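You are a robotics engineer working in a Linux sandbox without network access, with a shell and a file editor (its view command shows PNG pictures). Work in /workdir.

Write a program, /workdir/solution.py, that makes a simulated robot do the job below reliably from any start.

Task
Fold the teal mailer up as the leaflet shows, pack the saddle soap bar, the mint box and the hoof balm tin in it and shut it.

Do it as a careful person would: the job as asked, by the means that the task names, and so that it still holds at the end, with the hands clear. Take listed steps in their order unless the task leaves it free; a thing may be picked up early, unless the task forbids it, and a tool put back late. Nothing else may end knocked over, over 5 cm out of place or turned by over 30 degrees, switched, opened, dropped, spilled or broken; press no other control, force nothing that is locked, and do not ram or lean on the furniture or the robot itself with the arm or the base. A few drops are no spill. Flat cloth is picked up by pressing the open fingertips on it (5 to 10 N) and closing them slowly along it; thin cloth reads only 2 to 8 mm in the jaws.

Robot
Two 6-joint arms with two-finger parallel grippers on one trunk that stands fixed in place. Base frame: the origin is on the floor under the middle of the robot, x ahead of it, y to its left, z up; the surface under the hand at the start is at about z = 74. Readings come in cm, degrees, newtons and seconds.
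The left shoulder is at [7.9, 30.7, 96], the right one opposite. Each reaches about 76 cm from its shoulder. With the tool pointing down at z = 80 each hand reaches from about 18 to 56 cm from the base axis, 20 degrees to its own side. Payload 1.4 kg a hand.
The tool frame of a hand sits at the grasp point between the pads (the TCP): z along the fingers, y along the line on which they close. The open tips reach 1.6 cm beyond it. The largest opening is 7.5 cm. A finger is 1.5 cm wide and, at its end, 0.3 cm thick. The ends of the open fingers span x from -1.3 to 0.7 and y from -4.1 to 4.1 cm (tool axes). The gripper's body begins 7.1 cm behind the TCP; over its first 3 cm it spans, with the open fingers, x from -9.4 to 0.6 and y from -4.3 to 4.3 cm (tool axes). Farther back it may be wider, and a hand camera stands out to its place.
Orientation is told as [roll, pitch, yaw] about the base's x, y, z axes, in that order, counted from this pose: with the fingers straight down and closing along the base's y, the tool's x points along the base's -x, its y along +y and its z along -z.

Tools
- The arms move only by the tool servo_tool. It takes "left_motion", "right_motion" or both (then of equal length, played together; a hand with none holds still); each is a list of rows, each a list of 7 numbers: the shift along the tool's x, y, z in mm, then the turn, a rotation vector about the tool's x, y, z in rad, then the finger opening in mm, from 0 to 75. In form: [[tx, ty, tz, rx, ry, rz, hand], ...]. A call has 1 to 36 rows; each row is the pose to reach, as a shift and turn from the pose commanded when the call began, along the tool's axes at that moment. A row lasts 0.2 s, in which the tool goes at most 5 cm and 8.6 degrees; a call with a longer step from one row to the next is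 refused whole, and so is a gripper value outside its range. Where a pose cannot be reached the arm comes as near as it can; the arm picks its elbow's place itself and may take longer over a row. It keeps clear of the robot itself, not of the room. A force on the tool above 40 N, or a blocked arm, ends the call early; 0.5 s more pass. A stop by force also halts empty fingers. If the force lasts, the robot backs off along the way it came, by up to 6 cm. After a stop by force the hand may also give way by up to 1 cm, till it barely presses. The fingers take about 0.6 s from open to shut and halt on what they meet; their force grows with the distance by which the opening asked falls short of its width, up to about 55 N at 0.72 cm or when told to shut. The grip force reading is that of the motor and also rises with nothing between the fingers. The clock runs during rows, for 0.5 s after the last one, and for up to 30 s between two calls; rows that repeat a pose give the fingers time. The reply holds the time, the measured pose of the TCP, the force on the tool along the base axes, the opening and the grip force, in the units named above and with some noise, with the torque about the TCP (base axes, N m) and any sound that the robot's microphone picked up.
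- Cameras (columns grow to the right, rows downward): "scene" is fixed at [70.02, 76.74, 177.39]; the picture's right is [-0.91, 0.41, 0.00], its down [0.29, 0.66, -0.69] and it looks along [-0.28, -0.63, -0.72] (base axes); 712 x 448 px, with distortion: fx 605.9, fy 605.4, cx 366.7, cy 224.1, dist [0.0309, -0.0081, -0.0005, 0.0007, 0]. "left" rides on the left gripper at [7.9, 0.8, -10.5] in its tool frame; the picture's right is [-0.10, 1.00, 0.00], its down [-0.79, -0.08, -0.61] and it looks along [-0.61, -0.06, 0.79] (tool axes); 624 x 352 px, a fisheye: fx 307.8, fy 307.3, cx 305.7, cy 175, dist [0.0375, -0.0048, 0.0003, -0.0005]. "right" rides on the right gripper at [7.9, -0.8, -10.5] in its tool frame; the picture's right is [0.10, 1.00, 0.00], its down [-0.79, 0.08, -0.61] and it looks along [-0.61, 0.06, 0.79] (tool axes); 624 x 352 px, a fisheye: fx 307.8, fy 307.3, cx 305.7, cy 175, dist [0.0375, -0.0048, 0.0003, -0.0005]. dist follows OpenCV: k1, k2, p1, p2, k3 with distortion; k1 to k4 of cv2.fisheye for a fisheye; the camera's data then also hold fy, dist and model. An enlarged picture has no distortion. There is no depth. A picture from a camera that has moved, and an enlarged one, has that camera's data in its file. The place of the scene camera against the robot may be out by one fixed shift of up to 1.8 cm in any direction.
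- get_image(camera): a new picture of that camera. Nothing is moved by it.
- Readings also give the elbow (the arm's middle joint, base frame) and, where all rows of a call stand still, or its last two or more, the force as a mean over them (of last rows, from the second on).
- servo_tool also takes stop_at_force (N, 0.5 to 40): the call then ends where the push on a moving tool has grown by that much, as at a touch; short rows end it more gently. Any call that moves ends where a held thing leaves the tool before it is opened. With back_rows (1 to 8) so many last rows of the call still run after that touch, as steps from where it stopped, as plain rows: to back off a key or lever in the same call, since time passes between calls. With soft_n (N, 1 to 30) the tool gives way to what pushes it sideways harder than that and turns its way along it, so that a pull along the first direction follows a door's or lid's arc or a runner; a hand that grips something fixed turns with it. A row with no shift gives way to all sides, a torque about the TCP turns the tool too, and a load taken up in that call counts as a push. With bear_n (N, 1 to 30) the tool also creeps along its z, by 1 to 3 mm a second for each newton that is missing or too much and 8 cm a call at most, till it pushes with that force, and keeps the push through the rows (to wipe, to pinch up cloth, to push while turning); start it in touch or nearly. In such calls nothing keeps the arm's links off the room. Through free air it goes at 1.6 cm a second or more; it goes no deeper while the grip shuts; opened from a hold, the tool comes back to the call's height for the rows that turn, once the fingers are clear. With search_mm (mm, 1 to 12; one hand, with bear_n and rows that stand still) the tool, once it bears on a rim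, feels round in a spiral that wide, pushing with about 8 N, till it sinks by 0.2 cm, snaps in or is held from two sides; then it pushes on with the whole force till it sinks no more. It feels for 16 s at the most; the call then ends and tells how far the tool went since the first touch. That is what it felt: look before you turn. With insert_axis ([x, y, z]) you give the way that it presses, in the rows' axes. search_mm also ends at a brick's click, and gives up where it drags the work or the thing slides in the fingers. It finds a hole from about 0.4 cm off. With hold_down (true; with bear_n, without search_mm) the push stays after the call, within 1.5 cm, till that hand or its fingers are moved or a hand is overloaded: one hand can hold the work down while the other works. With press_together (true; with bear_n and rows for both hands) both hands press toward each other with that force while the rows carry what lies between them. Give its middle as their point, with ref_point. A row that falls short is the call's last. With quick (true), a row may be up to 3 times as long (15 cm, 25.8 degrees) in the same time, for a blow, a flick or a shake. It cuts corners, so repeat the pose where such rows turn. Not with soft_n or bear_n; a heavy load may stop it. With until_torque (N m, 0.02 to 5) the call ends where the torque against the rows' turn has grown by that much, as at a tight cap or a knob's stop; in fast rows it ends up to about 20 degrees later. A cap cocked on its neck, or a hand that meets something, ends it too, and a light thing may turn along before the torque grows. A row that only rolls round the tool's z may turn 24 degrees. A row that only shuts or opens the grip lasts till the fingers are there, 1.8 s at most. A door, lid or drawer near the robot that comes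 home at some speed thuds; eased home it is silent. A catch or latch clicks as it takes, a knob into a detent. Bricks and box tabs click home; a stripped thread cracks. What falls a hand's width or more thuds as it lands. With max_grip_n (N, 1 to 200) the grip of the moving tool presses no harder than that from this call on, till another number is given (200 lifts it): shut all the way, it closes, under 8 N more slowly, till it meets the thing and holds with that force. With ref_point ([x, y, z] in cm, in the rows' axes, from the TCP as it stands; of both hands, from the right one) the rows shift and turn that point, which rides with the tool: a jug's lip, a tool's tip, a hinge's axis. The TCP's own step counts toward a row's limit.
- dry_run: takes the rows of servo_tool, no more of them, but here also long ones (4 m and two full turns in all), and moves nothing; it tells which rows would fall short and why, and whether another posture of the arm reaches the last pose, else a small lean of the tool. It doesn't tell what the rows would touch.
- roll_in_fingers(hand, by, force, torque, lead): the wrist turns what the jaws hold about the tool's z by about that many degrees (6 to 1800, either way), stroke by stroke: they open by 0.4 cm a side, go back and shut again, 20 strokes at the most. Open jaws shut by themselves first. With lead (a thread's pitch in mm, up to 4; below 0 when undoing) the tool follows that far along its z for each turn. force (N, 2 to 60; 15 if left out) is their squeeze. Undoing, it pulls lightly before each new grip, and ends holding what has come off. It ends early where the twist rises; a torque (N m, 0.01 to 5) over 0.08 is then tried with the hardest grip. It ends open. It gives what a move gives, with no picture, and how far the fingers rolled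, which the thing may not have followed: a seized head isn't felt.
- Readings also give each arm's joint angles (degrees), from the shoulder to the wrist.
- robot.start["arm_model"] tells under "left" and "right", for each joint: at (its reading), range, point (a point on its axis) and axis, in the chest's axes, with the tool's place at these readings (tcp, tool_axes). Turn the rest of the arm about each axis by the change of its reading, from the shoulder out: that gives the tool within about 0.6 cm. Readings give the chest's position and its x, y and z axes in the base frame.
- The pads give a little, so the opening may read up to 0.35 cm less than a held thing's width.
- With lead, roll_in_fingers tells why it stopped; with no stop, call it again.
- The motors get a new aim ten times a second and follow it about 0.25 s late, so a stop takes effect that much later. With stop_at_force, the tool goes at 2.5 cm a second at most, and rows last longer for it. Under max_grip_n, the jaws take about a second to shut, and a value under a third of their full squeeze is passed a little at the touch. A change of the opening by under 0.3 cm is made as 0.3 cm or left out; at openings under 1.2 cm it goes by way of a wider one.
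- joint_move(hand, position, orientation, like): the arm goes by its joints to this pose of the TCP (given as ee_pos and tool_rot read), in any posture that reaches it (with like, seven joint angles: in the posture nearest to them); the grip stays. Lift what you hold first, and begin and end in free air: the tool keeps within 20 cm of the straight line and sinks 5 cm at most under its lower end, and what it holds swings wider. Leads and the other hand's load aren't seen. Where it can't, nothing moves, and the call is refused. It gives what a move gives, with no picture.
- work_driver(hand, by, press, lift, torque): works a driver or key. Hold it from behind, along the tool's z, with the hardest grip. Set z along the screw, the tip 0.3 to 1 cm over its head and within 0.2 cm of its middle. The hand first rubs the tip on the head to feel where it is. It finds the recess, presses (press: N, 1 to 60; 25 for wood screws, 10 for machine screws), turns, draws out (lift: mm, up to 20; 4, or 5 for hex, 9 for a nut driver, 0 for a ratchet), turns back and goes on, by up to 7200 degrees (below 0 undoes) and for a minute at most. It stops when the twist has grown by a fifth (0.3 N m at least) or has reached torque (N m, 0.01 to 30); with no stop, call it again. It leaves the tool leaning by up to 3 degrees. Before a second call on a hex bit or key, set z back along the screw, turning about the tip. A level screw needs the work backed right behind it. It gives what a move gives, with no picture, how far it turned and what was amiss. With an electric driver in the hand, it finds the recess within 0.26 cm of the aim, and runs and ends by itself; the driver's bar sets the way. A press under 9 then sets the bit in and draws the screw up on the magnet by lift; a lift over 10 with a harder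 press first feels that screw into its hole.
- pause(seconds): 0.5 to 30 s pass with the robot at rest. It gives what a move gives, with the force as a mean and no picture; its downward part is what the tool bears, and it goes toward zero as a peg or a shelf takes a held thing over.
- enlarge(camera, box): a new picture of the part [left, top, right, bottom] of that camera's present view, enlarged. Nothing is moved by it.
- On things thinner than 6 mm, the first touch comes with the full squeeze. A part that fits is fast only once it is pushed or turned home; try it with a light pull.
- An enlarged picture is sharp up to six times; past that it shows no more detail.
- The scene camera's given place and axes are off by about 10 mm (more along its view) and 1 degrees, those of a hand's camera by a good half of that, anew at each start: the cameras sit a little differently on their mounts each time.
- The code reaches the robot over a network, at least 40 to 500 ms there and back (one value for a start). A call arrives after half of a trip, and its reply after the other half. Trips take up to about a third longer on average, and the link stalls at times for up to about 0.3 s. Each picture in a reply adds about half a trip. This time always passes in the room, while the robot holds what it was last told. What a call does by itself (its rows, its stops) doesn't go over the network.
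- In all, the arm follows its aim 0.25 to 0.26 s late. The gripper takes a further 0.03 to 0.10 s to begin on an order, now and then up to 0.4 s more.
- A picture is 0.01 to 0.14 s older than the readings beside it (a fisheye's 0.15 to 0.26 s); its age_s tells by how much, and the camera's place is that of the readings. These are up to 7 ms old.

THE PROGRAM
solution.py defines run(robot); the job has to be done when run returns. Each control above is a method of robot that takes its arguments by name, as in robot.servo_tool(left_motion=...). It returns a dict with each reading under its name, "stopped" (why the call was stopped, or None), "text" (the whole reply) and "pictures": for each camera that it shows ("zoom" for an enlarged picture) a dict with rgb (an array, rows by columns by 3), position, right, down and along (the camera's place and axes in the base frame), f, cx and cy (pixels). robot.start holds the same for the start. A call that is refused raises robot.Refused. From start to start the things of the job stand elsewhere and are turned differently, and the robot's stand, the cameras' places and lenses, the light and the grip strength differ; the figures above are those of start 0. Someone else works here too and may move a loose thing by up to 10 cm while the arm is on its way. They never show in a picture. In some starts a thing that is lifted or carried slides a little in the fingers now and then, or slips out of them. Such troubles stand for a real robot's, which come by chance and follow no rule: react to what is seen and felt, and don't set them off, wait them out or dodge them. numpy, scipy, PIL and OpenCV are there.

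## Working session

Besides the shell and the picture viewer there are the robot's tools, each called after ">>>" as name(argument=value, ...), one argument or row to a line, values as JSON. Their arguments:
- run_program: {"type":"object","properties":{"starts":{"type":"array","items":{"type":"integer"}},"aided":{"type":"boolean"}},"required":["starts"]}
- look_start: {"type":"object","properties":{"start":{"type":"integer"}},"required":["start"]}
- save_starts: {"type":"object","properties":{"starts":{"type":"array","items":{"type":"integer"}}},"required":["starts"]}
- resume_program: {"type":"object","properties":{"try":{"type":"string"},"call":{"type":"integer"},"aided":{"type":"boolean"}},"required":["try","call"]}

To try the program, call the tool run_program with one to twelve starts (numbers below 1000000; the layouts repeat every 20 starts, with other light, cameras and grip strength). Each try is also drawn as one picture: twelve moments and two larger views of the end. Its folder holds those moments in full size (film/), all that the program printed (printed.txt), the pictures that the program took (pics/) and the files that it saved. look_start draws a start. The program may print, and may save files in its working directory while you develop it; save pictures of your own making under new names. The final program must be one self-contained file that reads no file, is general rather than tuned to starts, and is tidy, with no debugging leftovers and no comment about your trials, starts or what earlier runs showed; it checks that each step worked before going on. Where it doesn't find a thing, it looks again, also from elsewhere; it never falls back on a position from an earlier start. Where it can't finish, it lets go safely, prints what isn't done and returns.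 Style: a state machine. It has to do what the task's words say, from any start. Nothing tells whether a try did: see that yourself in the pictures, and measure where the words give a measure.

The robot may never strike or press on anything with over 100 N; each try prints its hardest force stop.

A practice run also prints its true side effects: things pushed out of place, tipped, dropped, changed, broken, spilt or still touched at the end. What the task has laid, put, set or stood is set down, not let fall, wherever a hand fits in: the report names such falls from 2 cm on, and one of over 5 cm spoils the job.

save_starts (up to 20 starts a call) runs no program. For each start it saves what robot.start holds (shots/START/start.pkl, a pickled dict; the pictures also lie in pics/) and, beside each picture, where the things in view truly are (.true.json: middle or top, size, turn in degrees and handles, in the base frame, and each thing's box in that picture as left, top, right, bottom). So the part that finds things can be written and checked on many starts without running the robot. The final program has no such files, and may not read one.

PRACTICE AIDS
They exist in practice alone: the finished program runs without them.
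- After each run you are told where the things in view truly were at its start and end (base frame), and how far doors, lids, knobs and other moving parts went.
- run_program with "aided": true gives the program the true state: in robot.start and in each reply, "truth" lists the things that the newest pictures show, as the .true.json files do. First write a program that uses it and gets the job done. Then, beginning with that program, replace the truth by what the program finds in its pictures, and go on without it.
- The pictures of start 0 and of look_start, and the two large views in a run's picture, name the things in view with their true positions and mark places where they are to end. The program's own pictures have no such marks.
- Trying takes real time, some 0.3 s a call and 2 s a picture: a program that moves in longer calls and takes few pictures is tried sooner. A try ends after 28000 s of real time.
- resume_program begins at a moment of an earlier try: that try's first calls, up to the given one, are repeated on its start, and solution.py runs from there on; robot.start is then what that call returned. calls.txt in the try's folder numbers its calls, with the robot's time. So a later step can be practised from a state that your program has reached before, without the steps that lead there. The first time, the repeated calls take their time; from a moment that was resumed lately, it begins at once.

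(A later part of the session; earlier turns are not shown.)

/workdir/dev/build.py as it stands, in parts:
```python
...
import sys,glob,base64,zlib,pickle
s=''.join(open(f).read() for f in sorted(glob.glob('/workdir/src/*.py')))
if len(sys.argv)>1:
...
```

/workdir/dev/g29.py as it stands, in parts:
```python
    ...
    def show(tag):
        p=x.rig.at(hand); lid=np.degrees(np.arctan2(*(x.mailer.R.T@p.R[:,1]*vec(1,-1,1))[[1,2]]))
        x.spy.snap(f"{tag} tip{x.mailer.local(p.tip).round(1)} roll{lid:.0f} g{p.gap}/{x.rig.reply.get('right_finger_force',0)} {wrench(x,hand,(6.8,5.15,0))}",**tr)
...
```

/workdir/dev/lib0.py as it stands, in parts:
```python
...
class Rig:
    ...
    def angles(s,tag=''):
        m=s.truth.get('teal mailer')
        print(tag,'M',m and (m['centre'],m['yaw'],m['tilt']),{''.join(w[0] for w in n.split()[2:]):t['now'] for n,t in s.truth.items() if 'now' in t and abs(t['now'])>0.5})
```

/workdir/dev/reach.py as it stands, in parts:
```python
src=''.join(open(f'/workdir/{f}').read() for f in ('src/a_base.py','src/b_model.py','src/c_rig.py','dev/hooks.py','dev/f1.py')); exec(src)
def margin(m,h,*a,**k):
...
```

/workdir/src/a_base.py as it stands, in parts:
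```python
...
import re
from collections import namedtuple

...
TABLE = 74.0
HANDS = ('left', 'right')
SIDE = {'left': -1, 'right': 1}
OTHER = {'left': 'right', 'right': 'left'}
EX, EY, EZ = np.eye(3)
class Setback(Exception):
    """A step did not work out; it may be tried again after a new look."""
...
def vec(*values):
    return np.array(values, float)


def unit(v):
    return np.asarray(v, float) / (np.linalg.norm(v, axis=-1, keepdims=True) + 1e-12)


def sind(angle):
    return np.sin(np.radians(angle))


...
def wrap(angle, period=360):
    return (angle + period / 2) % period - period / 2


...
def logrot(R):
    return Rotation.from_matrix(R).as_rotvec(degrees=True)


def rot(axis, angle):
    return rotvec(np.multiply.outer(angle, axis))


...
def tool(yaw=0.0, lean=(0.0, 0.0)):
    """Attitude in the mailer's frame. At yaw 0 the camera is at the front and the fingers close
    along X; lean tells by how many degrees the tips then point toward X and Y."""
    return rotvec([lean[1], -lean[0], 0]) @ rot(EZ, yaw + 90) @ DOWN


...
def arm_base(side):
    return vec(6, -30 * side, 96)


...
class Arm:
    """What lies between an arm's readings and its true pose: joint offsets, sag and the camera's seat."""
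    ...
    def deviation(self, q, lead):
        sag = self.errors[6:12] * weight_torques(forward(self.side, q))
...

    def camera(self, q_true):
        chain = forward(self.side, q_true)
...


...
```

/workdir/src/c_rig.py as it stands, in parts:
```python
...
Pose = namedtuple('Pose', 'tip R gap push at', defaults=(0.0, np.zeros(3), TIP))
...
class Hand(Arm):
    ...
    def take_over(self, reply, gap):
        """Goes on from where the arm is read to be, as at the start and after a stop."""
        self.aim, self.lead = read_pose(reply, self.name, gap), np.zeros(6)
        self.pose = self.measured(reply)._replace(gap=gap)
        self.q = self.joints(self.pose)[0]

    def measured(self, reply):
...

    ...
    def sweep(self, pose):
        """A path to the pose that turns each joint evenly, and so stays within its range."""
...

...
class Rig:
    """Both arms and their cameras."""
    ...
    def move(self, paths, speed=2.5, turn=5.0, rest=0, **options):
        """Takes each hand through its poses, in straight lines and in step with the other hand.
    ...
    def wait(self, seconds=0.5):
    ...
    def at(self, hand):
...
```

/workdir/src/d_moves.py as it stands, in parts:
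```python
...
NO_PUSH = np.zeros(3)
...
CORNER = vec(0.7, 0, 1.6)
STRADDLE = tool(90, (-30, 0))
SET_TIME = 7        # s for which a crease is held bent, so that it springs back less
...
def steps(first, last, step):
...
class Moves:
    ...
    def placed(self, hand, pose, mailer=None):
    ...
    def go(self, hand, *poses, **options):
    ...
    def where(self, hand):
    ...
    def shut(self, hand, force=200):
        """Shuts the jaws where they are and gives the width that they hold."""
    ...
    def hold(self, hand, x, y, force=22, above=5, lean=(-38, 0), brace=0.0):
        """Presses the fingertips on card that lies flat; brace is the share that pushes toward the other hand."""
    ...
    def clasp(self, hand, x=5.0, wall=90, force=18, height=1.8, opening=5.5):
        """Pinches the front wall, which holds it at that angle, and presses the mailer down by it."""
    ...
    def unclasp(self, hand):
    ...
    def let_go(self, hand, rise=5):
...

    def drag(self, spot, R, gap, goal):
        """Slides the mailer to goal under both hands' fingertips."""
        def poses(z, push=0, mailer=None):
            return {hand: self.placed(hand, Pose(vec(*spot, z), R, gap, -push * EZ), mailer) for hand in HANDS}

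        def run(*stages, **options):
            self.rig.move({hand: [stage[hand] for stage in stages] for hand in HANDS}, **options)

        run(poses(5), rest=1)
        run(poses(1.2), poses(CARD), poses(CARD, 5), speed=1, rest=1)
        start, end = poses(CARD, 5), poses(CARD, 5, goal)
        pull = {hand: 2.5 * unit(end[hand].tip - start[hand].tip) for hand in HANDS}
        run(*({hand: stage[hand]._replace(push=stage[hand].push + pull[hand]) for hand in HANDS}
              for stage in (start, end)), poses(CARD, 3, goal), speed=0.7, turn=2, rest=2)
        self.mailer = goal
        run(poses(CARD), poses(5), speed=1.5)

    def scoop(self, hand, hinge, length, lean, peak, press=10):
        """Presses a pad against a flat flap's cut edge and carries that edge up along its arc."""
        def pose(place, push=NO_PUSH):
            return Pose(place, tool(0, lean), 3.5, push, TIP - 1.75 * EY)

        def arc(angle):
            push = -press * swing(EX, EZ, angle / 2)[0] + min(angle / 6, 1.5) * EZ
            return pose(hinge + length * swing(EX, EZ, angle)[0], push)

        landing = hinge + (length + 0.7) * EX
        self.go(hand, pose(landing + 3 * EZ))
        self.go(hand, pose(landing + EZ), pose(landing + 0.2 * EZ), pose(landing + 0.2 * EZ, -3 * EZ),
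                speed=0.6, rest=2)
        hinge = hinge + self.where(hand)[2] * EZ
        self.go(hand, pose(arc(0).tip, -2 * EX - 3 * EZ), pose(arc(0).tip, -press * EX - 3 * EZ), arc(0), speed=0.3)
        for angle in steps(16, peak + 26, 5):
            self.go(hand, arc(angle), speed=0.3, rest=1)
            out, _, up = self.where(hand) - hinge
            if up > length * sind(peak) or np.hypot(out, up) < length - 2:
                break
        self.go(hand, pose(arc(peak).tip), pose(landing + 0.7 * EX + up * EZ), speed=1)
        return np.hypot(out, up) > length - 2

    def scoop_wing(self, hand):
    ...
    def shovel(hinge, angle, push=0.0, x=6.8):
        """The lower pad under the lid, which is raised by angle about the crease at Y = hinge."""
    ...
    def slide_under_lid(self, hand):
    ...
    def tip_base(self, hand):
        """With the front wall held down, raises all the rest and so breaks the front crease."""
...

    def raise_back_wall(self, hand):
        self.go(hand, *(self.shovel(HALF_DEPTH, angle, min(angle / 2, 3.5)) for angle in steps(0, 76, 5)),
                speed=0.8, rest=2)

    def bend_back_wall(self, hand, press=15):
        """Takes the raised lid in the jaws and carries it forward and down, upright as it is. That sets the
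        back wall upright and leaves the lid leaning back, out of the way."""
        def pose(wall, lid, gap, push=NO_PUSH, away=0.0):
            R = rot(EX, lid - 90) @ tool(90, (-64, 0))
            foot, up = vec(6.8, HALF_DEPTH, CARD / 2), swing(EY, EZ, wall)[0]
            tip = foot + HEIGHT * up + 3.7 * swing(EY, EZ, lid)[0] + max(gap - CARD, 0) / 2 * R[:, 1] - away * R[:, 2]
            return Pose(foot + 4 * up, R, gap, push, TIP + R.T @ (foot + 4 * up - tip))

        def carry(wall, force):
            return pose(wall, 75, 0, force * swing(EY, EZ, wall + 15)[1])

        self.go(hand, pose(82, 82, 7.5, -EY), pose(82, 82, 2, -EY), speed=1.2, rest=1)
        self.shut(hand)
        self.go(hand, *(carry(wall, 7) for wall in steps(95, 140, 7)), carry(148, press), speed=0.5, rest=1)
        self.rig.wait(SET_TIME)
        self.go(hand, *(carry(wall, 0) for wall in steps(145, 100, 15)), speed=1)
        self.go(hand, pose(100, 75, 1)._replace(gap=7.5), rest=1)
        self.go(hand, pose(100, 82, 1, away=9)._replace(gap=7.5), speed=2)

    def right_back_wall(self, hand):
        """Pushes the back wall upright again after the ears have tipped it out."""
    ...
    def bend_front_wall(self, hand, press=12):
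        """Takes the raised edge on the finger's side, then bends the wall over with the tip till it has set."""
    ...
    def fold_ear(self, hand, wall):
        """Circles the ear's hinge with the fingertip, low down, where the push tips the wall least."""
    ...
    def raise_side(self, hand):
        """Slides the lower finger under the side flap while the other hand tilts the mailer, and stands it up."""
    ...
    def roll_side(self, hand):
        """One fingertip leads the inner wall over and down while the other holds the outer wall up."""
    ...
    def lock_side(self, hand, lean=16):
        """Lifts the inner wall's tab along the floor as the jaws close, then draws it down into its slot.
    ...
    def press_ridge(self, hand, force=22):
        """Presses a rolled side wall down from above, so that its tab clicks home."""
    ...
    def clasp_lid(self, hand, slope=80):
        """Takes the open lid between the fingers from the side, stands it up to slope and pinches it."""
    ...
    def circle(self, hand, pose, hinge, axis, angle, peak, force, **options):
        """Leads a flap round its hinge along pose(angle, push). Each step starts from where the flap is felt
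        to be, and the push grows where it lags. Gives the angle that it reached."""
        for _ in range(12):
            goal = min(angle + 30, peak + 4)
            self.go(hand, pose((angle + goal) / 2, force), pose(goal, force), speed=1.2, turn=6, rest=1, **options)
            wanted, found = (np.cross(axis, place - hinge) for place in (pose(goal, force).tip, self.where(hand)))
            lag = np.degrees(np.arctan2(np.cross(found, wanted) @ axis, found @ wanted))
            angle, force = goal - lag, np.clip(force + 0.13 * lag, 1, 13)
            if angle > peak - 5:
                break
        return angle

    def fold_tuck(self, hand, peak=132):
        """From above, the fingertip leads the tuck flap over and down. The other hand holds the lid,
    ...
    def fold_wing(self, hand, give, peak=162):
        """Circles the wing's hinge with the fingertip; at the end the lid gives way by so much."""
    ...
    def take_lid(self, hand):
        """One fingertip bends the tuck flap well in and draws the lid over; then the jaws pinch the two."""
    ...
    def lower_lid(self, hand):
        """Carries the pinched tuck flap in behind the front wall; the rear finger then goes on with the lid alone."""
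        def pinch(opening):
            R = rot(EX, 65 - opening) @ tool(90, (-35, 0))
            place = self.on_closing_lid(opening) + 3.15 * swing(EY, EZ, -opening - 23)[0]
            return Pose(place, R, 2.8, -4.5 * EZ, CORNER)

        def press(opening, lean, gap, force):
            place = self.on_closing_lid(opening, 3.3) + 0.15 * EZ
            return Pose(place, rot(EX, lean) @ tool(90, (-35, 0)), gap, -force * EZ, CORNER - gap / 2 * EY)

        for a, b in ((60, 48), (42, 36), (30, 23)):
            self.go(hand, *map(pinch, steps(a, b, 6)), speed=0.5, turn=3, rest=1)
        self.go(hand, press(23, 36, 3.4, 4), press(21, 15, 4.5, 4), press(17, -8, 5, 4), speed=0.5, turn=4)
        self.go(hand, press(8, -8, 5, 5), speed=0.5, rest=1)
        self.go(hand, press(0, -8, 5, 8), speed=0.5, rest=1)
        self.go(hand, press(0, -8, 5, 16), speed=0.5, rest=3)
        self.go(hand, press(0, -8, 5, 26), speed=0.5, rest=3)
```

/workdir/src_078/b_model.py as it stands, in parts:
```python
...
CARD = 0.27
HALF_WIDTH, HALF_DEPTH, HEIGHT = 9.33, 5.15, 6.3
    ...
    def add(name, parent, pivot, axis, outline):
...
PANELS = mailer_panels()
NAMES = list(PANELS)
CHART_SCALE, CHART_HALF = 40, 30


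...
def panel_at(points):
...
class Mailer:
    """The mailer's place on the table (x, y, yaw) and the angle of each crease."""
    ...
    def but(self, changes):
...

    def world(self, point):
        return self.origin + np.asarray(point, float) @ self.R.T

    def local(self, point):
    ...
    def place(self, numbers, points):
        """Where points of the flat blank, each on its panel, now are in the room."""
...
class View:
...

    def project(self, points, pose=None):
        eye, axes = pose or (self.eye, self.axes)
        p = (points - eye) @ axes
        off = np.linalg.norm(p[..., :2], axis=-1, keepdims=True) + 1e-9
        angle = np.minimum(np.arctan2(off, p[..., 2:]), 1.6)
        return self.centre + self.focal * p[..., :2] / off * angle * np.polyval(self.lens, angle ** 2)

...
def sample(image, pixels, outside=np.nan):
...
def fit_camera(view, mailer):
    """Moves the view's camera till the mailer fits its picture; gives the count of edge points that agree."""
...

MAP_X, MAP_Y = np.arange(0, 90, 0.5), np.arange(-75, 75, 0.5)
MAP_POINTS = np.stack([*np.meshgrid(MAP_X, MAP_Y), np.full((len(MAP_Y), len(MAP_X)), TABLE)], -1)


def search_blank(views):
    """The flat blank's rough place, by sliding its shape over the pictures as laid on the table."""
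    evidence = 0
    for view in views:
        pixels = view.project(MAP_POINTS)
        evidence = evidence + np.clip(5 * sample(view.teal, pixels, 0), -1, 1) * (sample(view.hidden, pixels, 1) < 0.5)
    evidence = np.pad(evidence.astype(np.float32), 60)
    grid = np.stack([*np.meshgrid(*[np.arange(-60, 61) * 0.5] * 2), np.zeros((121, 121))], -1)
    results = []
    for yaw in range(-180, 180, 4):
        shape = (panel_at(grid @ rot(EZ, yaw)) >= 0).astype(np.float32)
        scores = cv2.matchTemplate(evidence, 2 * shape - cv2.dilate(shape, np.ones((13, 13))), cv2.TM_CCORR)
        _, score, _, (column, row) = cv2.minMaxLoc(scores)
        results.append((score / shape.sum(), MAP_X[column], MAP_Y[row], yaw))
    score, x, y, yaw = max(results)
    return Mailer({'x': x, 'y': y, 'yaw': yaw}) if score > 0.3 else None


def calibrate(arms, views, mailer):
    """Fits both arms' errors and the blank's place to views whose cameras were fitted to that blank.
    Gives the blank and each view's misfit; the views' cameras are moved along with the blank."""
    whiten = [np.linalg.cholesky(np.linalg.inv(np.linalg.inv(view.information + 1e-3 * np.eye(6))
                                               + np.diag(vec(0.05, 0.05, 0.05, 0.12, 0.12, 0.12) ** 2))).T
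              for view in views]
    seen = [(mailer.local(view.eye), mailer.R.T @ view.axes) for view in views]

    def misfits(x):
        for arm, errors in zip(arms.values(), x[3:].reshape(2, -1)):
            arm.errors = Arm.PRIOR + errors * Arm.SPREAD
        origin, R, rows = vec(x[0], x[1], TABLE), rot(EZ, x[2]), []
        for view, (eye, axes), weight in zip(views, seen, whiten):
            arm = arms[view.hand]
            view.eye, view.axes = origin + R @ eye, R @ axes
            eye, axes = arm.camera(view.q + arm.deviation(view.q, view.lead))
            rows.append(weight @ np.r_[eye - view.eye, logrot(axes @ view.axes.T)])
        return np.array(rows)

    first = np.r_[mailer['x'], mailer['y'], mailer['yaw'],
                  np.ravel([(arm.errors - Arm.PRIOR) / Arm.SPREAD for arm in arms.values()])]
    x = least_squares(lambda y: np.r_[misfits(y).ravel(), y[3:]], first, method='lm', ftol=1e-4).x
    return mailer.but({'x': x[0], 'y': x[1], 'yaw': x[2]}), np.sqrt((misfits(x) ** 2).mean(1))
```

```bash
cd /workdir && python3 - <<'EOF'
def sub(path,a,b):
    s=open(path).read(); assert s.count(a)==1,(path,a,s.count(a)); open(path,'w').write(s.replace(a,b))
def cut(path,a,b,new):
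    s=open(path).read(); i=s.index(a); j=s.index(b,i) if b else len(s); open(path,'w').write(s[:i]+new+s[j:])
A,B,C,D=('/workdir/src/'+n for n in ('a_base.py','b_model.py','c_rig.py','d_moves.py'))
cut(B,'def calibrate(',None,'''def calibrate(arms, sessions):
    """Fits both arms' errors to sessions of (blank, views whose cameras were fitted to that blank). Gives the
    last blank's true place and each view's misfit; the views' cameras are moved along with their blank."""
    seen = [(number, view, blank.local(view.eye), blank.R.T @ view.axes,
             np.linalg.cholesky(np.linalg.inv(np.linalg.inv(view.information + 1e-3 * np.eye(6)) + POSE_NOISE)).T)
            for number, (blank, views) in enumerate(sessions) for view in views]
    count = 2 * len(Arm.PRIOR)

    def misfits(x):
        for arm, errors in zip(arms.values(), x[:count].reshape(2, -1)):
            arm.errors = Arm.PRIOR + errors * Arm.SPREAD
        rows = []
        for number, view, eye, axes, weight in seen:
            *origin, yaw = x[count:].reshape(-1, 3)[number]
            R, arm = rot(EZ, yaw), arms[view.hand]
            view.eye, view.axes = vec(*origin, TABLE) + R @ eye, R @ axes
            eye, axes = arm.camera(view.q + arm.deviation(view.q, view.lead))
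            rows.append(weight @ np.r_[eye - view.eye, logrot(axes @ view.axes.T)])
        return np.array(rows)

    first = np.r_[np.ravel([(arm.errors - Arm.PRIOR) / Arm.SPREAD for arm in arms.values()]),
                  [blank[key] for blank, _ in sessions for key in PLACE]]
    x = least_squares(lambda y: np.r_[misfits(y).ravel(), y[:count]], first, method='lm', ftol=1e-4).x
    misfit = np.sqrt((misfits(x) ** 2).mean(1))
    return [blank.but(dict(zip(PLACE, place))) for (blank, _), place in zip(sessions, x[count:].reshape(-1, 3))], misfit


def estimate(views, expected):
    return expected


# ---------------------------------------------------------------- the table and the things on it

def on_map(layer, points):
    cells = np.round((points[..., :2] - MAP_POINTS[0, 0, :2]) / MAP_STEP).astype(int)
    return layer[np.clip(cells[..., 1], 0, len(MAP_Y) - 1), np.clip(cells[..., 0], 0, len(MAP_X) - 1)]


def depth_inside(region):
    """Each map cell's distance from the region's rim, above 0 inside."""
    inside, outside = (cv2.distanceTransform(part.astype(np.uint8), cv2.DIST_L2, 5) for part in (region, ~region))
    return MAP_STEP * (inside - outside)


class Ground:
    """Maps of how far each place lies inside the table top, and before whatever stands behind the free top."""

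    def __init__(self, views, blank):
        top = panel_at(blank.local(MAP_POINTS)) >= 0
        for view in views:
            top |= sample(view.wood(), view.project(MAP_POINTS), 0) > 0.5
        top = depth_inside(depth_inside(depth_inside(top) > 0.9) > -5.5) > 4.5
        parts = cv2.connectedComponents(top.astype(np.uint8))[1]
        top = parts == on_map(parts, blank.origin)
        behind = np.any([on_map(top, share * MAP_POINTS) for share in np.arange(0.5, 1, 0.05)], 0)
        self.table, self.room = depth_inside(top), depth_inside(top | ~behind)


Item = namedtuple('Item', 'name length width height colour slot')
Spot = namedtuple('Spot', 'centre heading fit')
ITEMS = [Item('saddle soap bar', 7.2, 4.4, 1.8, 'yellow', -4.1),
         Item('mint box', 7.6, 4.0, 1.7, 'red', 4.3),
         Item('hoof balm tin', 5.0, 5.0, 1.8, 'green', 0.2)]


def find_item(item, views, mailer, ground, level=TABLE):
    return None

''')
sub(B,"MAP_X, MAP_Y = np.arange(0, 90, 0.5), np.arange(-75, 75, 0.5)","MAP_STEP = 0.5\nMAP_X, MAP_Y = np.arange(0, 90, MAP_STEP), np.arange(-75, 75, MAP_STEP)")
sub(B,"np.arange(-60, 61) * 0.5]","np.arange(-60, 61) * MAP_STEP]")
sub(B,"def search_blank(","POSE_NOISE = np.diag(vec(0.05, 0.05, 0.05, 0.12, 0.12, 0.12) ** 2)\n\n\ndef search_blank(")
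sub(B,"TABLE)], -1)\n\n\nPOSE_NOISE","TABLE)], -1)\nPOSE_NOISE")
sub(B,"NAMES = list(PANELS)\n","NAMES = list(PANELS)\nPLACE = ('x', 'y', 'yaw')\n")
sub(B,'''    def world(self, point):''','''    def toward(self, goal, part=1.0):
        """The mailer as it is folded, so far on its way to the goal's place."""
        return self.but({key: self[key] + part * wrap(goal[key] - self[key]) for key in PLACE})

    def near(self, other, distance, angle):
        return np.linalg.norm(self.origin - other.origin) < distance and abs(wrap(self['yaw'] - other['yaw'])) < angle

    def world(self, point):''')
sub(B,'''    def project(self''','''    def wood(self):
        """Where the picture shows the table's top, which is what most of its warm parts show."""
        colour = cv2.blur(self.rgb.astype(np.float32), (3, 3))
        warmth = (colour[..., 0] - colour[..., 2]) / (colour.mean(-1) + 20)
        return (warmth > 0.55 * np.percentile(warmth[self.hidden < 0.5], 75)).astype(np.float32)

    def project(self''')
sub(B,"""Gives the
    last blank's true place and each view's misfit;""","""Gives the
    blanks' true places and each view's misfit;""")

cut(D,'    def drag(self','    def scoop(self','''    def drag(self, goal, spots):
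        """Slides the mailer to goal under both hands' fingertips, each on the handiest of the spots on its side."""
        way = [self.mailer.toward(goal, part) for part in np.linspace(0, 1, 5)]

        def press(hand, spot, mailer, z=CARD, force=0, pull=NO_PUSH):
            R = self.placed(hand, Pose(EX, tool(80, (-24, 4))), SQUARE).R
            return Pose(mailer.world(vec(SIDE[hand] * spot[0], spot[1], z)), R, 0, pull - force * EZ)

        def handiness(hand, spot):
            poses = [press(hand, spot, mailer) for mailer in way]
            return min(self.rig.hands[hand].ease(*poses), 25, *(2 * (-SIDE[hand] * pose.tip[1]) + 10 for pose in poses))

        chosen = {hand: max(spots, key=lambda spot: handiness(hand, spot)) for hand in HANDS}

        def run(*stages, **options):
            self.rig.move({hand: [press(hand, spot, *stage) for stage in stages] for hand, spot in chosen.items()},
                          **options)

        def pulled(hand, spot):
            pull = 2.5 * unit(press(hand, spot, way[-1]).tip - press(hand, spot, way[0]).tip)
            return [press(hand, spot, mailer, CARD, 5, pull) for mailer in way] + [press(hand, spot, way[-1], CARD, 3)]

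        run((way[0], 14), (way[0], 4), speed=3)
        run((way[0], 1.2), (way[0], CARD), (way[0], CARD, 5), speed=1, rest=1)
        self.rig.move({hand: pulled(hand, spot) for hand, spot in chosen.items()}, speed=0.7, turn=2, rest=2)
        self.mailer = way[-1]
        run((way[-1], CARD), (way[-1], 12), speed=2)

    def drag_by_wall(self, hand, goal):
        """Slides the mailer to goal by its front wall."""
        self.clasp(hand, 4, force=2, height=3, opening=4)
        held = self.rig.hands[hand].pose
        tip, R = self.mailer.local(held.tip), self.mailer.R.T @ held.R
        way = [self.mailer.toward(goal, part) for part in np.linspace(0, 1, 5)]
        self.rig.move({hand: [held._replace(tip=mailer.world(tip), R=mailer.R @ R) for mailer in way]},
                      speed=0.7, turn=2, rest=2)
        self.mailer = way[-1]
        self.unclasp(hand)

''')
sub(D,"STRADDLE = tool","SQUARE = Mailer({'x': 38.5, 'y': 0, 'yaw': -90})\nSTRADDLE = tool")
sub(D,'''    def raise_back_wall(self, hand):
        self.go(hand, *(self.shovel(HALF_DEPTH, angle, min(angle / 2, 3.5)) for angle in steps(0, 76, 5)),
                speed=0.8, rest=2)
''','''    def raise_back_wall(self, hand):
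        self.go(hand, *(self.shovel(HALF_DEPTH, angle, min(angle / 2, 3.5)) for angle in steps(0, 74, 5)),
                speed=0.8, rest=2)
        self.go(hand, *(self.shovel(HALF_DEPTH, angle) for angle in steps(70, 25, 15)),
                self.shovel(HALF_DEPTH, 25, x=17), speed=1.8)
''')
sub(D,'''        def pose(wall, lid, gap, push=NO_PUSH, away=0.0):
            R = rot(EX, lid - 90) @ tool(90, (-64, 0))
''','''        def pose(wall, lid, gap, push=NO_PUSH, away=0.0):
            R = rot(EX, max(lid, 70) - 90) @ tool(90, (-64, 0))
''')
sub(D,'''        self.go(hand, pose(82, 82, 7.5, -EY), pose(82, 82, 2, -EY), speed=1.2, rest=1)
        self.shut(hand)
''','''        def between_jaws(wall, lid, away):
            return pose(wall, lid, 5, away=away)._replace(gap=7.5)

        wall, lid = min(self.mailer['back'], 82), min(self.mailer['back'] + self.mailer['lid'], 82)
        self.go(hand, between_jaws(wall, lid - 12, 10))
        self.go(hand, between_jaws(wall, lid - 12, 0), speed=1.5)
        self.go(hand, *(pose(wall + part * (82 - wall), lid + part * (82 - lid), 6, -part * EY) for part in steps(0, 1, 0.2)),
                pose(82, 82, 2, -EY), speed=1.2, rest=1)
        self.shut(hand)
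''')
cut(D,'        for a, b in ((60, 48)',None,'''        self.go(hand, *map(pinch, steps(60, 24, 6)), speed=0.4, turn=2.5, rest=1)
        self.go(hand, press(23, 36, 3.4, 4), press(21, 15, 4.5, 4), press(17, -8, 5, 4), speed=0.5, turn=4)
        self.go(hand, press(8, -8, 5, 5), press(0, -8, 5, 8), press(0, -8, 5, 12), speed=0.4, rest=4)
''')
EOF
cat > src/e_items.py <<'EOF'


# ---------------------------------------------------------------- carrying

GRIP_FORCE = 10
GRIP_HEIGHT = 0.6       # of the fingertips above what the thing lies on
Grasp = namedtuple('Grasp', 'hand heading lean')


def over(centre, heading, lean, height, gap, back=0.0):
    """The pose at a thing that lies along heading, with the tips leaning that way; back is along the fingers."""
    R = rot(EZ, heading - 90) @ tool(0, (0, lean))
    return Pose(vec(*centre[:2], TABLE + height) - back * R[:, 2], R, gap)


def bearing(hand, point):
    """The direction from the arm's foot to the point."""
    x, y, _ = point - arm_base(SIDE[hand])
    return np.degrees(np.arctan2(y, x))


def hand_for(point):
    return 'left' if point[1] > 0 else 'right'


class Carrier:
    """Takes the loose things up, carries them and sets them down."""

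    def __init__(self, rig):
        self.rig = rig

    def travel(self, hand, pose, height):
        """Goes to the pose by way of the point above it at that height."""
        high = pose._replace(tip=vec(*pose.tip[:2], max(TABLE + height, pose.tip[2])))
        self.rig.move({hand: self.rig.hands[hand].sweep(high) + [pose]}, speed=3.5, turn=7, rest=4)

    def plan_grasp(self, item, spot):
        hand = hand_for(spot.centre)
        outward = bearing(hand, spot.centre)
        headings = outward + np.arange(-90, 91, 30) if item.length == item.width else spot.heading + vec(0, 180)

        def merit(grasp):
            poses = [over(spot.centre, *grasp[1:], GRIP_HEIGHT + rise, 7.5, back) for rise, back in ((0, 0), (0, 8), (4, 0), (5, 8))]
            ease = self.rig.hands[hand].ease(*poses)
            return min(ease, 12) - grasp.lean / 10 - abs(wrap(grasp.heading - outward)) / 90 if ease > 0 else -np.inf

        best = max((Grasp(hand, heading, lean) for heading in headings for lean in (12, 20, 28, 35)), key=merit)
        return best if np.isfinite(merit(best)) else None

    def hover(self, grasp, spot):
        self.travel(grasp.hand, over(spot.centre, *grasp[1:], GRIP_HEIGHT, 7.5, 8), 13)

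    def take(self, item, grasp, spot):
        """Grips the thing and lifts it a little."""
        def pose(gap, back=0.0, rise=0.0):
            return over(spot.centre, *grasp[1:], GRIP_HEIGHT + rise, gap, back)

        self.rig.move({grasp.hand: [pose(7.5, 3), pose(7.5), pose(item.width + 2.2)]}, speed=1.4, rest=1)
        self.rig.move({grasp.hand: [pose(0)]}, speed=4, rest=3, max_grip_n=GRIP_FORCE)
        self.rig.laden = grasp.hand
        self.check_hold(item, grasp.hand)
        self.rig.move({grasp.hand: [pose(0, rise=3)]}, speed=1.2)
        self.check_hold(item, grasp.hand)

    def check_hold(self, item, hand):
        if not -0.7 < self.rig.at(hand).gap - item.width < 0.5:
            raise Setback(f'the {item.name} is not in the fingers')

    def set_down(self, item, grasp, centre, floor=0.0):
        def pose(gap, rise=0.0, back=0.0):
            return over(centre, *grasp[1:], floor + GRIP_HEIGHT + rise, gap, back)

        self.check_hold(item, grasp.hand)
        self.rig.move({grasp.hand: [pose(0, 2), pose(0), pose(0)._replace(push=-1.5 * EZ)]}, speed=1, rest=2)
        self.rig.laden = None
        self.rig.move({grasp.hand: [pose(item.width + 0.9)]}, speed=4, rest=3)
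        self.rig.move({grasp.hand: [pose(item.width + 0.9, 2.5), pose(item.width + 0.9, 2.5, 6)]}, speed=1.5, rest=4)

    def fetch(self, item, spot, goal):
        """Slides a thing that can't be gripped where it lies toward goal, under a fingertip."""
        hand, way = hand_for(spot.centre), goal - spot.centre
        start = vec(*spot.centre[:2], TABLE + item.height)
        way = unit(way * vec(1, 1, 0)) * min(np.linalg.norm(way), 12)

        def poses(R):
            return [Pose(start + 5 * EZ, R), Pose(start + EZ, R), Pose(start, R, 0, -4 * EZ),
                    *(Pose(start + part * way, R, 0, 1.5 * unit(way) - 4 * EZ) for part in (0.05, 1)),
                    Pose(start + way, R), Pose(start + way + 6 * EZ, R)]

        R = max((rot(EZ, bearing(hand, start) - 90) @ tool(yaw, (0, lean))
                 for lean in (15, 30, 0, 45, -15) for yaw in (0, 60, -60, 90, -90)),
                key=lambda R: min(self.rig.hands[hand].ease(*poses(R)), 12))
        self.travel(hand, poses(R)[0], 13)
        self.rig.move({hand: poses(R)[1:]}, speed=0.8)
        return spot._replace(centre=spot.centre + way)
EOF
cat > src/f_job.py <<'EOF'


# ---------------------------------------------------------------- the job

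LOOK = Pose(vec(14, -4, 17), tool(55, (-28, 18)), 7.5)
ASIDE = Pose(vec(25, -4, 16), tool(35, (-20, 10)), 7.5)
SURVEY = [Pose(vec(*tip), tool(yaw, lean), 7.5) for tip, yaw, lean in (
    ((22, -9, 22), 0, (0, 0)), ((30, -4, 21), -65, (8, 8)), ((24, 3, 20), -10, (0, 14)),
    ((17, -5, 21), 70, (-8, 0)), ((15, -6, 15), 30, (-25, 0)))]
CLOSE_VIEWS = [Pose(vec(*tip), tool(yaw, lean), 7.5) for tip, yaw, lean in (
    ((16, 0, 7), 20, (10, 0)), ((8, -9, 8), 0, (0, 28)), ((3, -2, 8), -45, (0, 5)), ((6, 5, 10), 0, (0, 22)),
    ((5, 0, 8), 0, (-30, 0)), ((6, -5, 9), 45, (-18, 18)), ((8, 0, 8), 80, (-40, 0)), ((10, 3, 10), 60, (0, 0)))]

# Outlines on one side of the mailer: what has to lie on the table, what the card and the hands take up
# in front of the leaflet, and the boxes (X, Y from, Y to) in which the fingers pass low over the table.
FOOTING = [(10, -6), (10, 6), (2, -9.5)]
FLAT_OUTLINE = [(0, 28), (7, 27.6), (14, 19.5), (19, 14)]
LEAD_OUTLINE = [(25, 21), (29, 18), (31, 14)]
WORK_OUTLINE = [(0, 20), (12, 21), (25, 21), (33, 17), (39, 3)]
LOW_ZONES = [(31, -6, 7), (23.5, 7, 22), (14, -13.5, 27.5)]

TRIES = 4


def outline(mailer, points, sides=(-1, 1)):
    return mailer.world([(side * x, y, 0) for side in sides for x, y in points])


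def plan_places(ground):
    """The place for the first creases, which need the most room, the place for all the rest,
    and the hand that leads the first creases."""
    grid = [SQUARE.but({'x': x, 'y': y, 'yaw': yaw})
            for x in np.arange(29.5, 42) for y in np.arange(-8, 9, 2) for yaw in (-95, -90, -85)]

    def cost(mailer, reach, x_spread):
        lack = (np.maximum(-on_map(ground.room, reach), 0).max()
                + np.maximum(0.5 - on_map(ground.table, outline(mailer, FOOTING)), 0).max())
        return (4 * lack + ((mailer['x'] - SQUARE['x']) / x_spread) ** 2
                + (mailer['y'] / 5) ** 2 + ((mailer['yaw'] + 90) / 4) ** 2)

    def flat_cost(choice):
        mailer, hand = choice
        return cost(mailer, np.vstack([outline(mailer, FLAT_OUTLINE), outline(mailer, LEAD_OUTLINE, [SIDE[hand]])]), 6)

    first, lead = min(((mailer, hand) for hand in ('right', 'left') for mailer in grid), key=flat_cost)
    return first, min(grid, key=lambda mailer: cost(mailer, outline(mailer, WORK_OUTLINE), 1.2)), lead


def clear_of(points, mailers):
    """How far points lie from where the card and the fingers pass, with the mailer at these places."""
    distances = []
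    for mailer in mailers:
        x, y, _ = mailer.local(points).T
        distances += [np.hypot(np.maximum(np.abs(x) - width, 0), y - np.clip(y, low, high)) for width, low, high in LOW_ZONES]
    return np.min(distances, 0)


class Job(Moves):
    """A state machine: after each step it looks, and the next state follows from what it then finds undone."""

    def __init__(self, robot):
        super().__init__(Rig(robot), None)
        self.carrier = Carrier(self.rig)
        self.sessions, self.calibrated = [], False
        self.ground = self.first_place = self.work_place = self.lead = None
        self.spots, self.packed, self.locked = {}, set(), set()
        self.tries = Counter()

    def run(self):
        while state := self.next_state():
            self.tries[state] += 1
            if self.tries[state] > TRIES * (3 if state == ('shift',) else 1):
                print('Not done:', ' '.join(state).replace('_', ' '), 'and what follows it.')
                return
            self.attempt(state)

    def attempt(self, state):
        try:
            getattr(self, state[0])(*state[1:])
        except (Setback, self.rig.robot.Refused) as setback:
            print(' '.join(state), '-', setback)
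            self.recover()

    def next_state(self):
        mailer = self.mailer
        if mailer is None:
            return ('survey',)
        ears = {hand: min(mailer[f'{hand} front ear'], mailer[f'{hand} back ear']) for hand in HANDS}
        begun = max(ears.values()) > 40
        flat = not begun and (mailer['back'] < 22 or mailer['front'] < 7)
        if flat or not self.locked:
            for item in ITEMS:
                if self.in_the_way(item, flat):
                    return 'park', item.name
        if not mailer.near(self.first_place if flat else self.work_place, 2.2, 4.5):
            return ('shift',)
        if not self.calibrated:
            return ('calibrate',)
        if flat:
            return ('crease',)
        for wall in ('back', 'front'):
            if not begun and mailer[wall] < 80 - 4 * self.tries[wall + '_wall',]:
                return (wall + '_wall',)
        for hand in (OTHER[self.lead], self.lead):
            if ears[hand] < 78 and mailer[f'{hand} outer'] < 70:
                return 'ears', hand
        for hand in (self.lead, OTHER[self.lead]):
            if not self.rolled(hand):
                return 'side', hand
            if hand not in self.locked:
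                return 'lock', hand
        for item in ITEMS:
            if item.name not in self.packed:
                return 'pack', item.name
        if mailer['lid'] < 85:
            if mailer['tuck'] < 68 or min(mailer[f'{hand} wing'] for hand in HANDS) < 82:
                return ('flaps',)
            return ('close',)

    def rolled(self, hand):
        return self.mailer[f'{hand} outer'] > 80 and self.mailer[f'{hand} top'] + self.mailer[f'{hand} inner'] > 165

    def in_the_way(self, item, flat):
        if item.name not in self.spots:
            return False
        way = [self.mailer.toward(self.first_place, part) for part in (0.4, 0.7, 1)] if flat else []
        return clear_of(self.spots[item.name].centre, way + [self.work_place]) < item.length / 2 + 0.8

    # ------------------------------------------------------------ looking

    def both(self, pose, mailer=None, **options):
        self.rig.move({hand: arm.sweep(self.placed(hand, pose, mailer or self.stand()))
                       for hand, arm in self.rig.hands.items()}, speed=3.5, turn=7, **options)

    def stand(self):
        """The frame for looking and waiting: the mailer's, as far as that is safe for the hands."""
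        return SQUARE.but({'x': np.clip(self.mailer['x'], 34, 41), 'y': np.clip(self.mailer['y'], -8, 8)})

    def look(self, expected=None):
        """Finds the mailer anew, starting from the creases' expected angles."""
        self.mailer = self.mailer.but(expected or {})
        self.both(LOOK, rest=5)
        self.mailer = self.measure([self.rig.view(hand) for hand in HANDS])

    def measure(self, views):
        return estimate(views, self.mailer)

    def find(self, item, views, level=TABLE):
        return find_item(item, views, self.mailer, self.ground, level)

    def fit_arms(self, blank, views):
        """Adds these views of the flat blank to the arms' calibration; gives the blank's true place."""
        sessions = self.sessions + [(blank, [view for view in views if fit_camera(view, blank) > 50])]
        for _ in range(2):
            if min(sum(view.hand == hand for view in sessions[-1][1]) for hand in HANDS) < 2:
                raise Setback('too few pictures show the blank')
            blanks, misfits = calibrate(self.rig.hands, sessions)
            good = iter(misfits < 3)
            sessions = [(blank, [view for view in views if next(good)]) for blank, (_, views) in zip(blanks, sessions)]
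            if misfits.max() < 3:
                break
        self.sessions = sessions
        self.rig.wait()
        for view in views:
            arm = self.rig.hands[view.hand]
            view.eye, view.axes = arm.camera(view.q + arm.deviation(view.q, view.lead))
        for arm in self.rig.hands.values():
            arm.recalibrated(self.rig.reply)
        return blanks[-1]

    def survey(self):
        views = []
        for pose in SURVEY:
            self.both(pose, SQUARE, rest=5)
            views += [self.rig.view(hand) for hand in HANDS]
        blank = search_blank(views)
        if blank is None:
            raise Setback('no flat mailer is in sight')
        self.mailer = self.fit_arms(blank, views)
        self.ground = Ground(views, self.mailer)
        self.first_place, self.work_place, self.lead = plan_places(self.ground)
        self.spots = {item.name: spot for item in ITEMS if (spot := self.find(item, views))}

    def calibrate(self):
        views, stand = [], self.stand().but({'x': max(self.mailer['x'], 36)})
        self.both(ASIDE)
        for hand, arm in self.rig.hands.items():
            for pose in [self.placed(hand, pose, stand) for pose in CLOSE_VIEWS] + [self.placed(hand, LOOK, self.stand())]:
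                if arm.ease(pose) > 0:
                    self.rig.move({hand: [pose]}, speed=3, turn=6, rest=5)
                    views.append(self.rig.view(hand))
            self.go(hand, ASIDE, speed=3.5)
        self.mailer = self.fit_arms(self.mailer, views)
        self.calibrated = True

    def recover(self):
        """Lets go, backs out the way that the fingers came, and looks."""
        raise

    # ------------------------------------------------------------ folding

    def shift(self):
        mailer = self.mailer
        flat = mailer['back'] < 22 or mailer['front'] < 7
        goal = self.first_place if flat else self.work_place
        if mailer['front'] > 60:
            self.rig.move({OTHER[self.lead]: [self.placed(OTHER[self.lead], ASIDE, self.stand())]})
            self.drag_by_wall(self.lead, goal)
        else:
            self.drag(goal, [(12.5, 0), (19, 0)] + ([(11, 8), (10.5, 17)] if mailer['back'] < 12 else []))
        self.look()

    def crease(self):
        """Breaks the front and the back crease, from under the lid."""
        lead, other = self.lead, OTHER[self.lead]
        cramped = np.clip((34.5 - self.mailer['x']) / 5, 0, 1)
        self.go(lead, Pose(vec(20, 10, 12), tool(10, (-15, 12)), 3.5))
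        self.hold(other, 7, 15.5, 21, 3 + 12 * sind(self.mailer['back']), (-33, 8), 0.2)
        if self.mailer[f'{lead} wing'] < 8:
            self.scoop_wing(lead)
        self.slide_under_lid(lead)
        if self.where(lead)[0] > 7.8:
            raise Setback('the finger did not get under the lid')
        self.let_go(other, 3)
        self.hold(other, 2, -7.4, 22, 2.5, (-30 + 12 * cramped, -12 * cramped))
        self.tip_base(lead)
        self.let_go(other, 4)
        self.hold(other, 6.5, 0.3, 23, 3, (-35, 10 - 5 * cramped))
        self.raise_back_wall(lead)
        self.let_go(other, 8)
        self.go(lead, Pose(vec(21, 8, 12), tool(20, (-45, 10)), 7.5))
        self.look({'front': 18, 'back': 42, f'{lead} wing': 14})

    def back_wall(self):
        lead, other = self.lead, OTHER[self.lead]
        self.go(lead, Pose(vec(23, 5, 14), tool(50, (-48, 5)), 7.5))
        self.hold(other, 5.5, -1.5, 25, 4, (-38, 12))
        self.bend_back_wall(lead, 11 + 4 * self.tries['back_wall',])
        self.let_go(other, 8)
        self.look({'back': 87, 'lid': -38, 'left back ear': -34, 'right back ear': -34})

    def front_wall(self):
        lead, other = self.lead, OTHER[self.lead]
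        self.go(lead, Pose(vec(17, -10, 10), tool(85, (-38, 8))))
        self.hold(other, 5.5, 1.8, 25, 5)
        self.bend_front_wall(lead, 8 + 4 * self.tries['front_wall',])
        self.let_go(other, 10)
        self.look({'front': 87, 'left front ear': -14, 'right front ear': -14})

    def ears(self, hand):
        other, due = OTHER[hand], [wall for wall in ('front', 'back') if self.mailer[f'{hand} {wall} ear'] < 78]
        self.go(hand, Pose(vec(22, -2, 11), tool(10, (-48, 0))))
        self.clasp(other)
        self.mailer = self.mailer.but({'front': 90})
        for wall in due:
            self.fold_ear(hand, wall)
        self.go(hand, Pose(vec(22, 0, 12), tool(30, (-40, 0))))
        self.unclasp(other)
        self.look({'front': 84, 'back': min(self.mailer['back'], 72), **{f'{hand} {wall} ear': 93 for wall in due}})

    def side(self, hand):
        other = OTHER[hand]
        self.go(hand, Pose(vec(22, -1, 11), tool(10, (-48, 10))))
        self.clasp(other, 4.5)
        if self.mailer['back'] < 84:
            self.right_back_wall(hand)
        self.raise_side(hand)
        if not self.roll_side(hand):
            raise Setback('the inner wall did not roll over')
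        self.unclasp(other)
        self.go(other, Pose(vec(22, -3, 14), tool(0, (-25, 15)), 5))
        if self.lock_side(hand):
            self.locked.add(hand)
        self.unclasp(hand)
        self.look({'front': 88, 'back': 88, **{f'{hand} {part}': 90 for part in ('outer', 'top', 'inner', 'front ear', 'back ear')}})

    def lock(self, hand):
        clicks = self.rig.clicks
        self.go(OTHER[hand], ASIDE)
        self.press_ridge(hand, 16 + 6 * self.tries['lock', hand])
        if self.rig.clicks > clicks or self.tries['lock', hand] > 1:
            self.locked.add(hand)
        self.look()

    def flaps(self):
        holder = 'right' if self.mailer['y'] > -1.5 else 'left'
        other = OTHER[holder]
        self.go(holder, Pose(vec(24, 3, 15), tool(45, (-45, 0)), 7.5))
        self.clasp(other, 4, height=3, opening=4)
        if not 0.05 < self.clasp_lid(holder) < 0.8:
            raise Setback('the lid is not in the fingers')
        self.unclasp(other)
        if self.mailer['tuck'] < 68:
            self.go(other, Pose(vec(14, 2, 24), tool(70, (-45, 16))))
            self.fold_tuck(other)
            self.mailer = self.mailer.but({'tuck': 80})
        self.go(other, Pose(vec(16, 4, 23), tool(50, (-50, 0))), Pose(vec(20, 7, 16), tool(10, (-65, 10))))
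        self.fold_wing(other, 0.7)
        self.go(other, Pose(vec(16, -5, 15), tool(60, (-40, 10)), 4))
        self.clasp(other, 4, height=3, opening=4)
        self.unclasp(holder)
        self.go(holder, Pose(vec(24, 7, 15), tool(45, (-66, 10))))
        self.fold_wing(holder, 1.7)
        self.unclasp(other)
        self.look({'lid': -8, 'left wing': 90, 'right wing': 90})

    def close(self):
        hand = 'right' if self.mailer['y'] < 1.5 else 'left'
        self.go(OTHER[hand], ASIDE)
        self.go(hand, Pose(vec(14, 0, 23), tool(70, (-40, 10)), 6))
        self.take_lid(hand)
        self.lower_lid(hand)
        self.let_go(hand)
        self.look({'lid': 90, 'tuck': 90, 'left wing': 90, 'right wing': 90})

    # ------------------------------------------------------------ packing

    def search(self, item):
        """Looks for a thing from one place after another."""
        for pose in SURVEY[:4]:
            self.both(pose, SQUARE, rest=5)
            if spot := self.find(item, [self.rig.view(hand) for hand in HANDS]):
                return spot
        raise Setback(f'the {item.name} is not in sight')

    def parking_place(self, item, spot):
        """The nearest place on the thing's side that is out of the way and handy."""
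        hand, points = hand_for(spot.centre), MAP_POINTS[::3, ::3].reshape(-1, 3)
        way = [self.mailer.toward(self.first_place, part) for part in (0.4, 0.7, 1)] + [self.work_place]
        reach = np.linalg.norm((points - arm_base(SIDE[hand]))[:, :2], axis=1)
        lacks = [item.length / 2 + 3 - clear_of(points, way), 2 * (6 - on_map(self.ground.table, points)),
                 reach - 50, 28 - points[:, 0], 10 + SIDE[hand] * points[:, 1]]
        lacks += [11 - np.linalg.norm(points - other.centre, axis=1) for name, other in self.spots.items() if name != item.name]
        cost = 10 * np.maximum(lacks, 0).sum(0) + np.linalg.norm(points - spot.centre, axis=1) + np.abs(reach - 38) / 2
        return points[cost.argmin()]

    def pick(self, item):
        """Finds the thing, brings it within reach if need be, and takes it once a close look agrees."""
        spot = self.spots.pop(item.name, None)
        self.both(ASIDE)
        for _ in range(6):
            spot = spot or self.search(item)
            grasp = self.carrier.plan_grasp(item, spot)
            if grasp is None:
                spot = self.carrier.fetch(item, spot, self.parking_place(item, spot))
                hand = hand_for(spot.centre)
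                self.carrier.hover(Grasp(hand, bearing(hand, spot.centre), 28), spot)
                spot = self.find(item, [self.rig.view(hand)])
                continue
            self.carrier.hover(grasp, spot)
            before, spot = spot, self.find(item, [self.rig.view(grasp.hand)])
            if spot and np.linalg.norm(spot.centre - before.centre) < 2:
                turn = wrap(spot.heading - grasp.heading, 180) if item.length > item.width else 0
                if abs(turn) < 12:
                    grasp = grasp._replace(heading=grasp.heading + turn)
                    self.carrier.take(item, grasp, spot)
                    return grasp, spot
        raise Setback(f'the {item.name} could not be taken')

    def park(self, name):
        item = next(item for item in ITEMS if item.name == name)
        grasp, spot = self.pick(item)
        goal = self.parking_place(item, spot)
        grasp = grasp._replace(heading=bearing(grasp.hand, goal))
        self.carrier.travel(grasp.hand, over(goal, *grasp[1:], GRIP_HEIGHT + 3, 0), 0)
        self.carrier.set_down(item, grasp, goal)
        self.spots[name] = self.find(item, [self.rig.view(grasp.hand)]) or self.search(item)
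        self.rig.move({grasp.hand: [over(goal, *grasp[1:], 14, 7.5)]}, speed=3.5)

    def pack(self, name):
        item = next(item for item in ITEMS if item.name == name)
        between_others = item.length == item.width
        if between_others:
            self.make_room(item)
        grasp, _ = self.pick(item)
        hand, mailer = grasp.hand, self.mailer
        grasp = grasp._replace(heading=mailer['yaw'] + 90 + 90 * SIDE[hand] * between_others)
        slot, beside = mailer.world(vec(item.slot, 0.4 * (not between_others), 0)), mailer.world(vec(19 * SIDE[hand], -1, 0))
        self.carrier.travel(hand, over(beside, *grasp[1:], GRIP_HEIGHT + 3, 0), 0)
        self.carrier.check_hold(item, hand)
        self.rig.move({hand: [over(place, *grasp[1:], GRIP_HEIGHT + HEIGHT + 1.8, 0) for place in (beside, slot)]}, rest=4)
        self.find(item, [self.rig.view(hand)], TABLE + HEIGHT + 1.8)
        self.carrier.set_down(item, grasp, slot, CARD)
        spot = self.find(item, [self.rig.view(hand)], TABLE + CARD)
        if spot and np.all(np.abs(mailer.local(spot.centre)[:2]) < (8, 5)):
            self.packed.add(name)
        self.rig.move({hand: [over(slot, *grasp[1:], 12, 7.5, 3)]})
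        self.look()

    def make_room(self, item):
        """Opens the fingers between the things in the box, till the next one fits there."""
        def pose(z, gap):
            return Pose(vec(SIDE[hand] * item.slot, 0.4, z), tool(0, (0, 15)), gap)

        hand = hand_for(self.spots[item.name].centre) if item.name in self.spots else self.lead
        self.go(OTHER[hand], ASIDE)
        self.go(hand, pose(10, 1.5))
        self.go(hand, pose(1, 1.5), speed=1.5, rest=1)
        self.go(hand, pose(1, item.width), speed=0.3, rest=2)
        self.go(hand, pose(1, item.width - 1), pose(11, item.width - 1), speed=1.5)


def run(robot):
    Job(robot).run()
EOF
python3 - <<'EOF'
def sub(path,a,b):
    s=open(path).read(); assert s.count(a)==1,(path,a,s.count(a)); open(path,'w').write(s.replace(a,b))
sub('/workdir/src/a_base.py','import namedtuple','import Counter, namedtuple')
sub('/workdir/src/c_rig.py','''        self.pose = self.measured(reply)._replace(gap=gap)
        self.q''','''        self.recalibrated(reply)

    def recalibrated(self, reply):
        self.pose = self.measured(reply)._replace(gap=self.aim.gap)
        self.q''')
EOF
python3 dev/build.py && echo ok
```

```text
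ok
```

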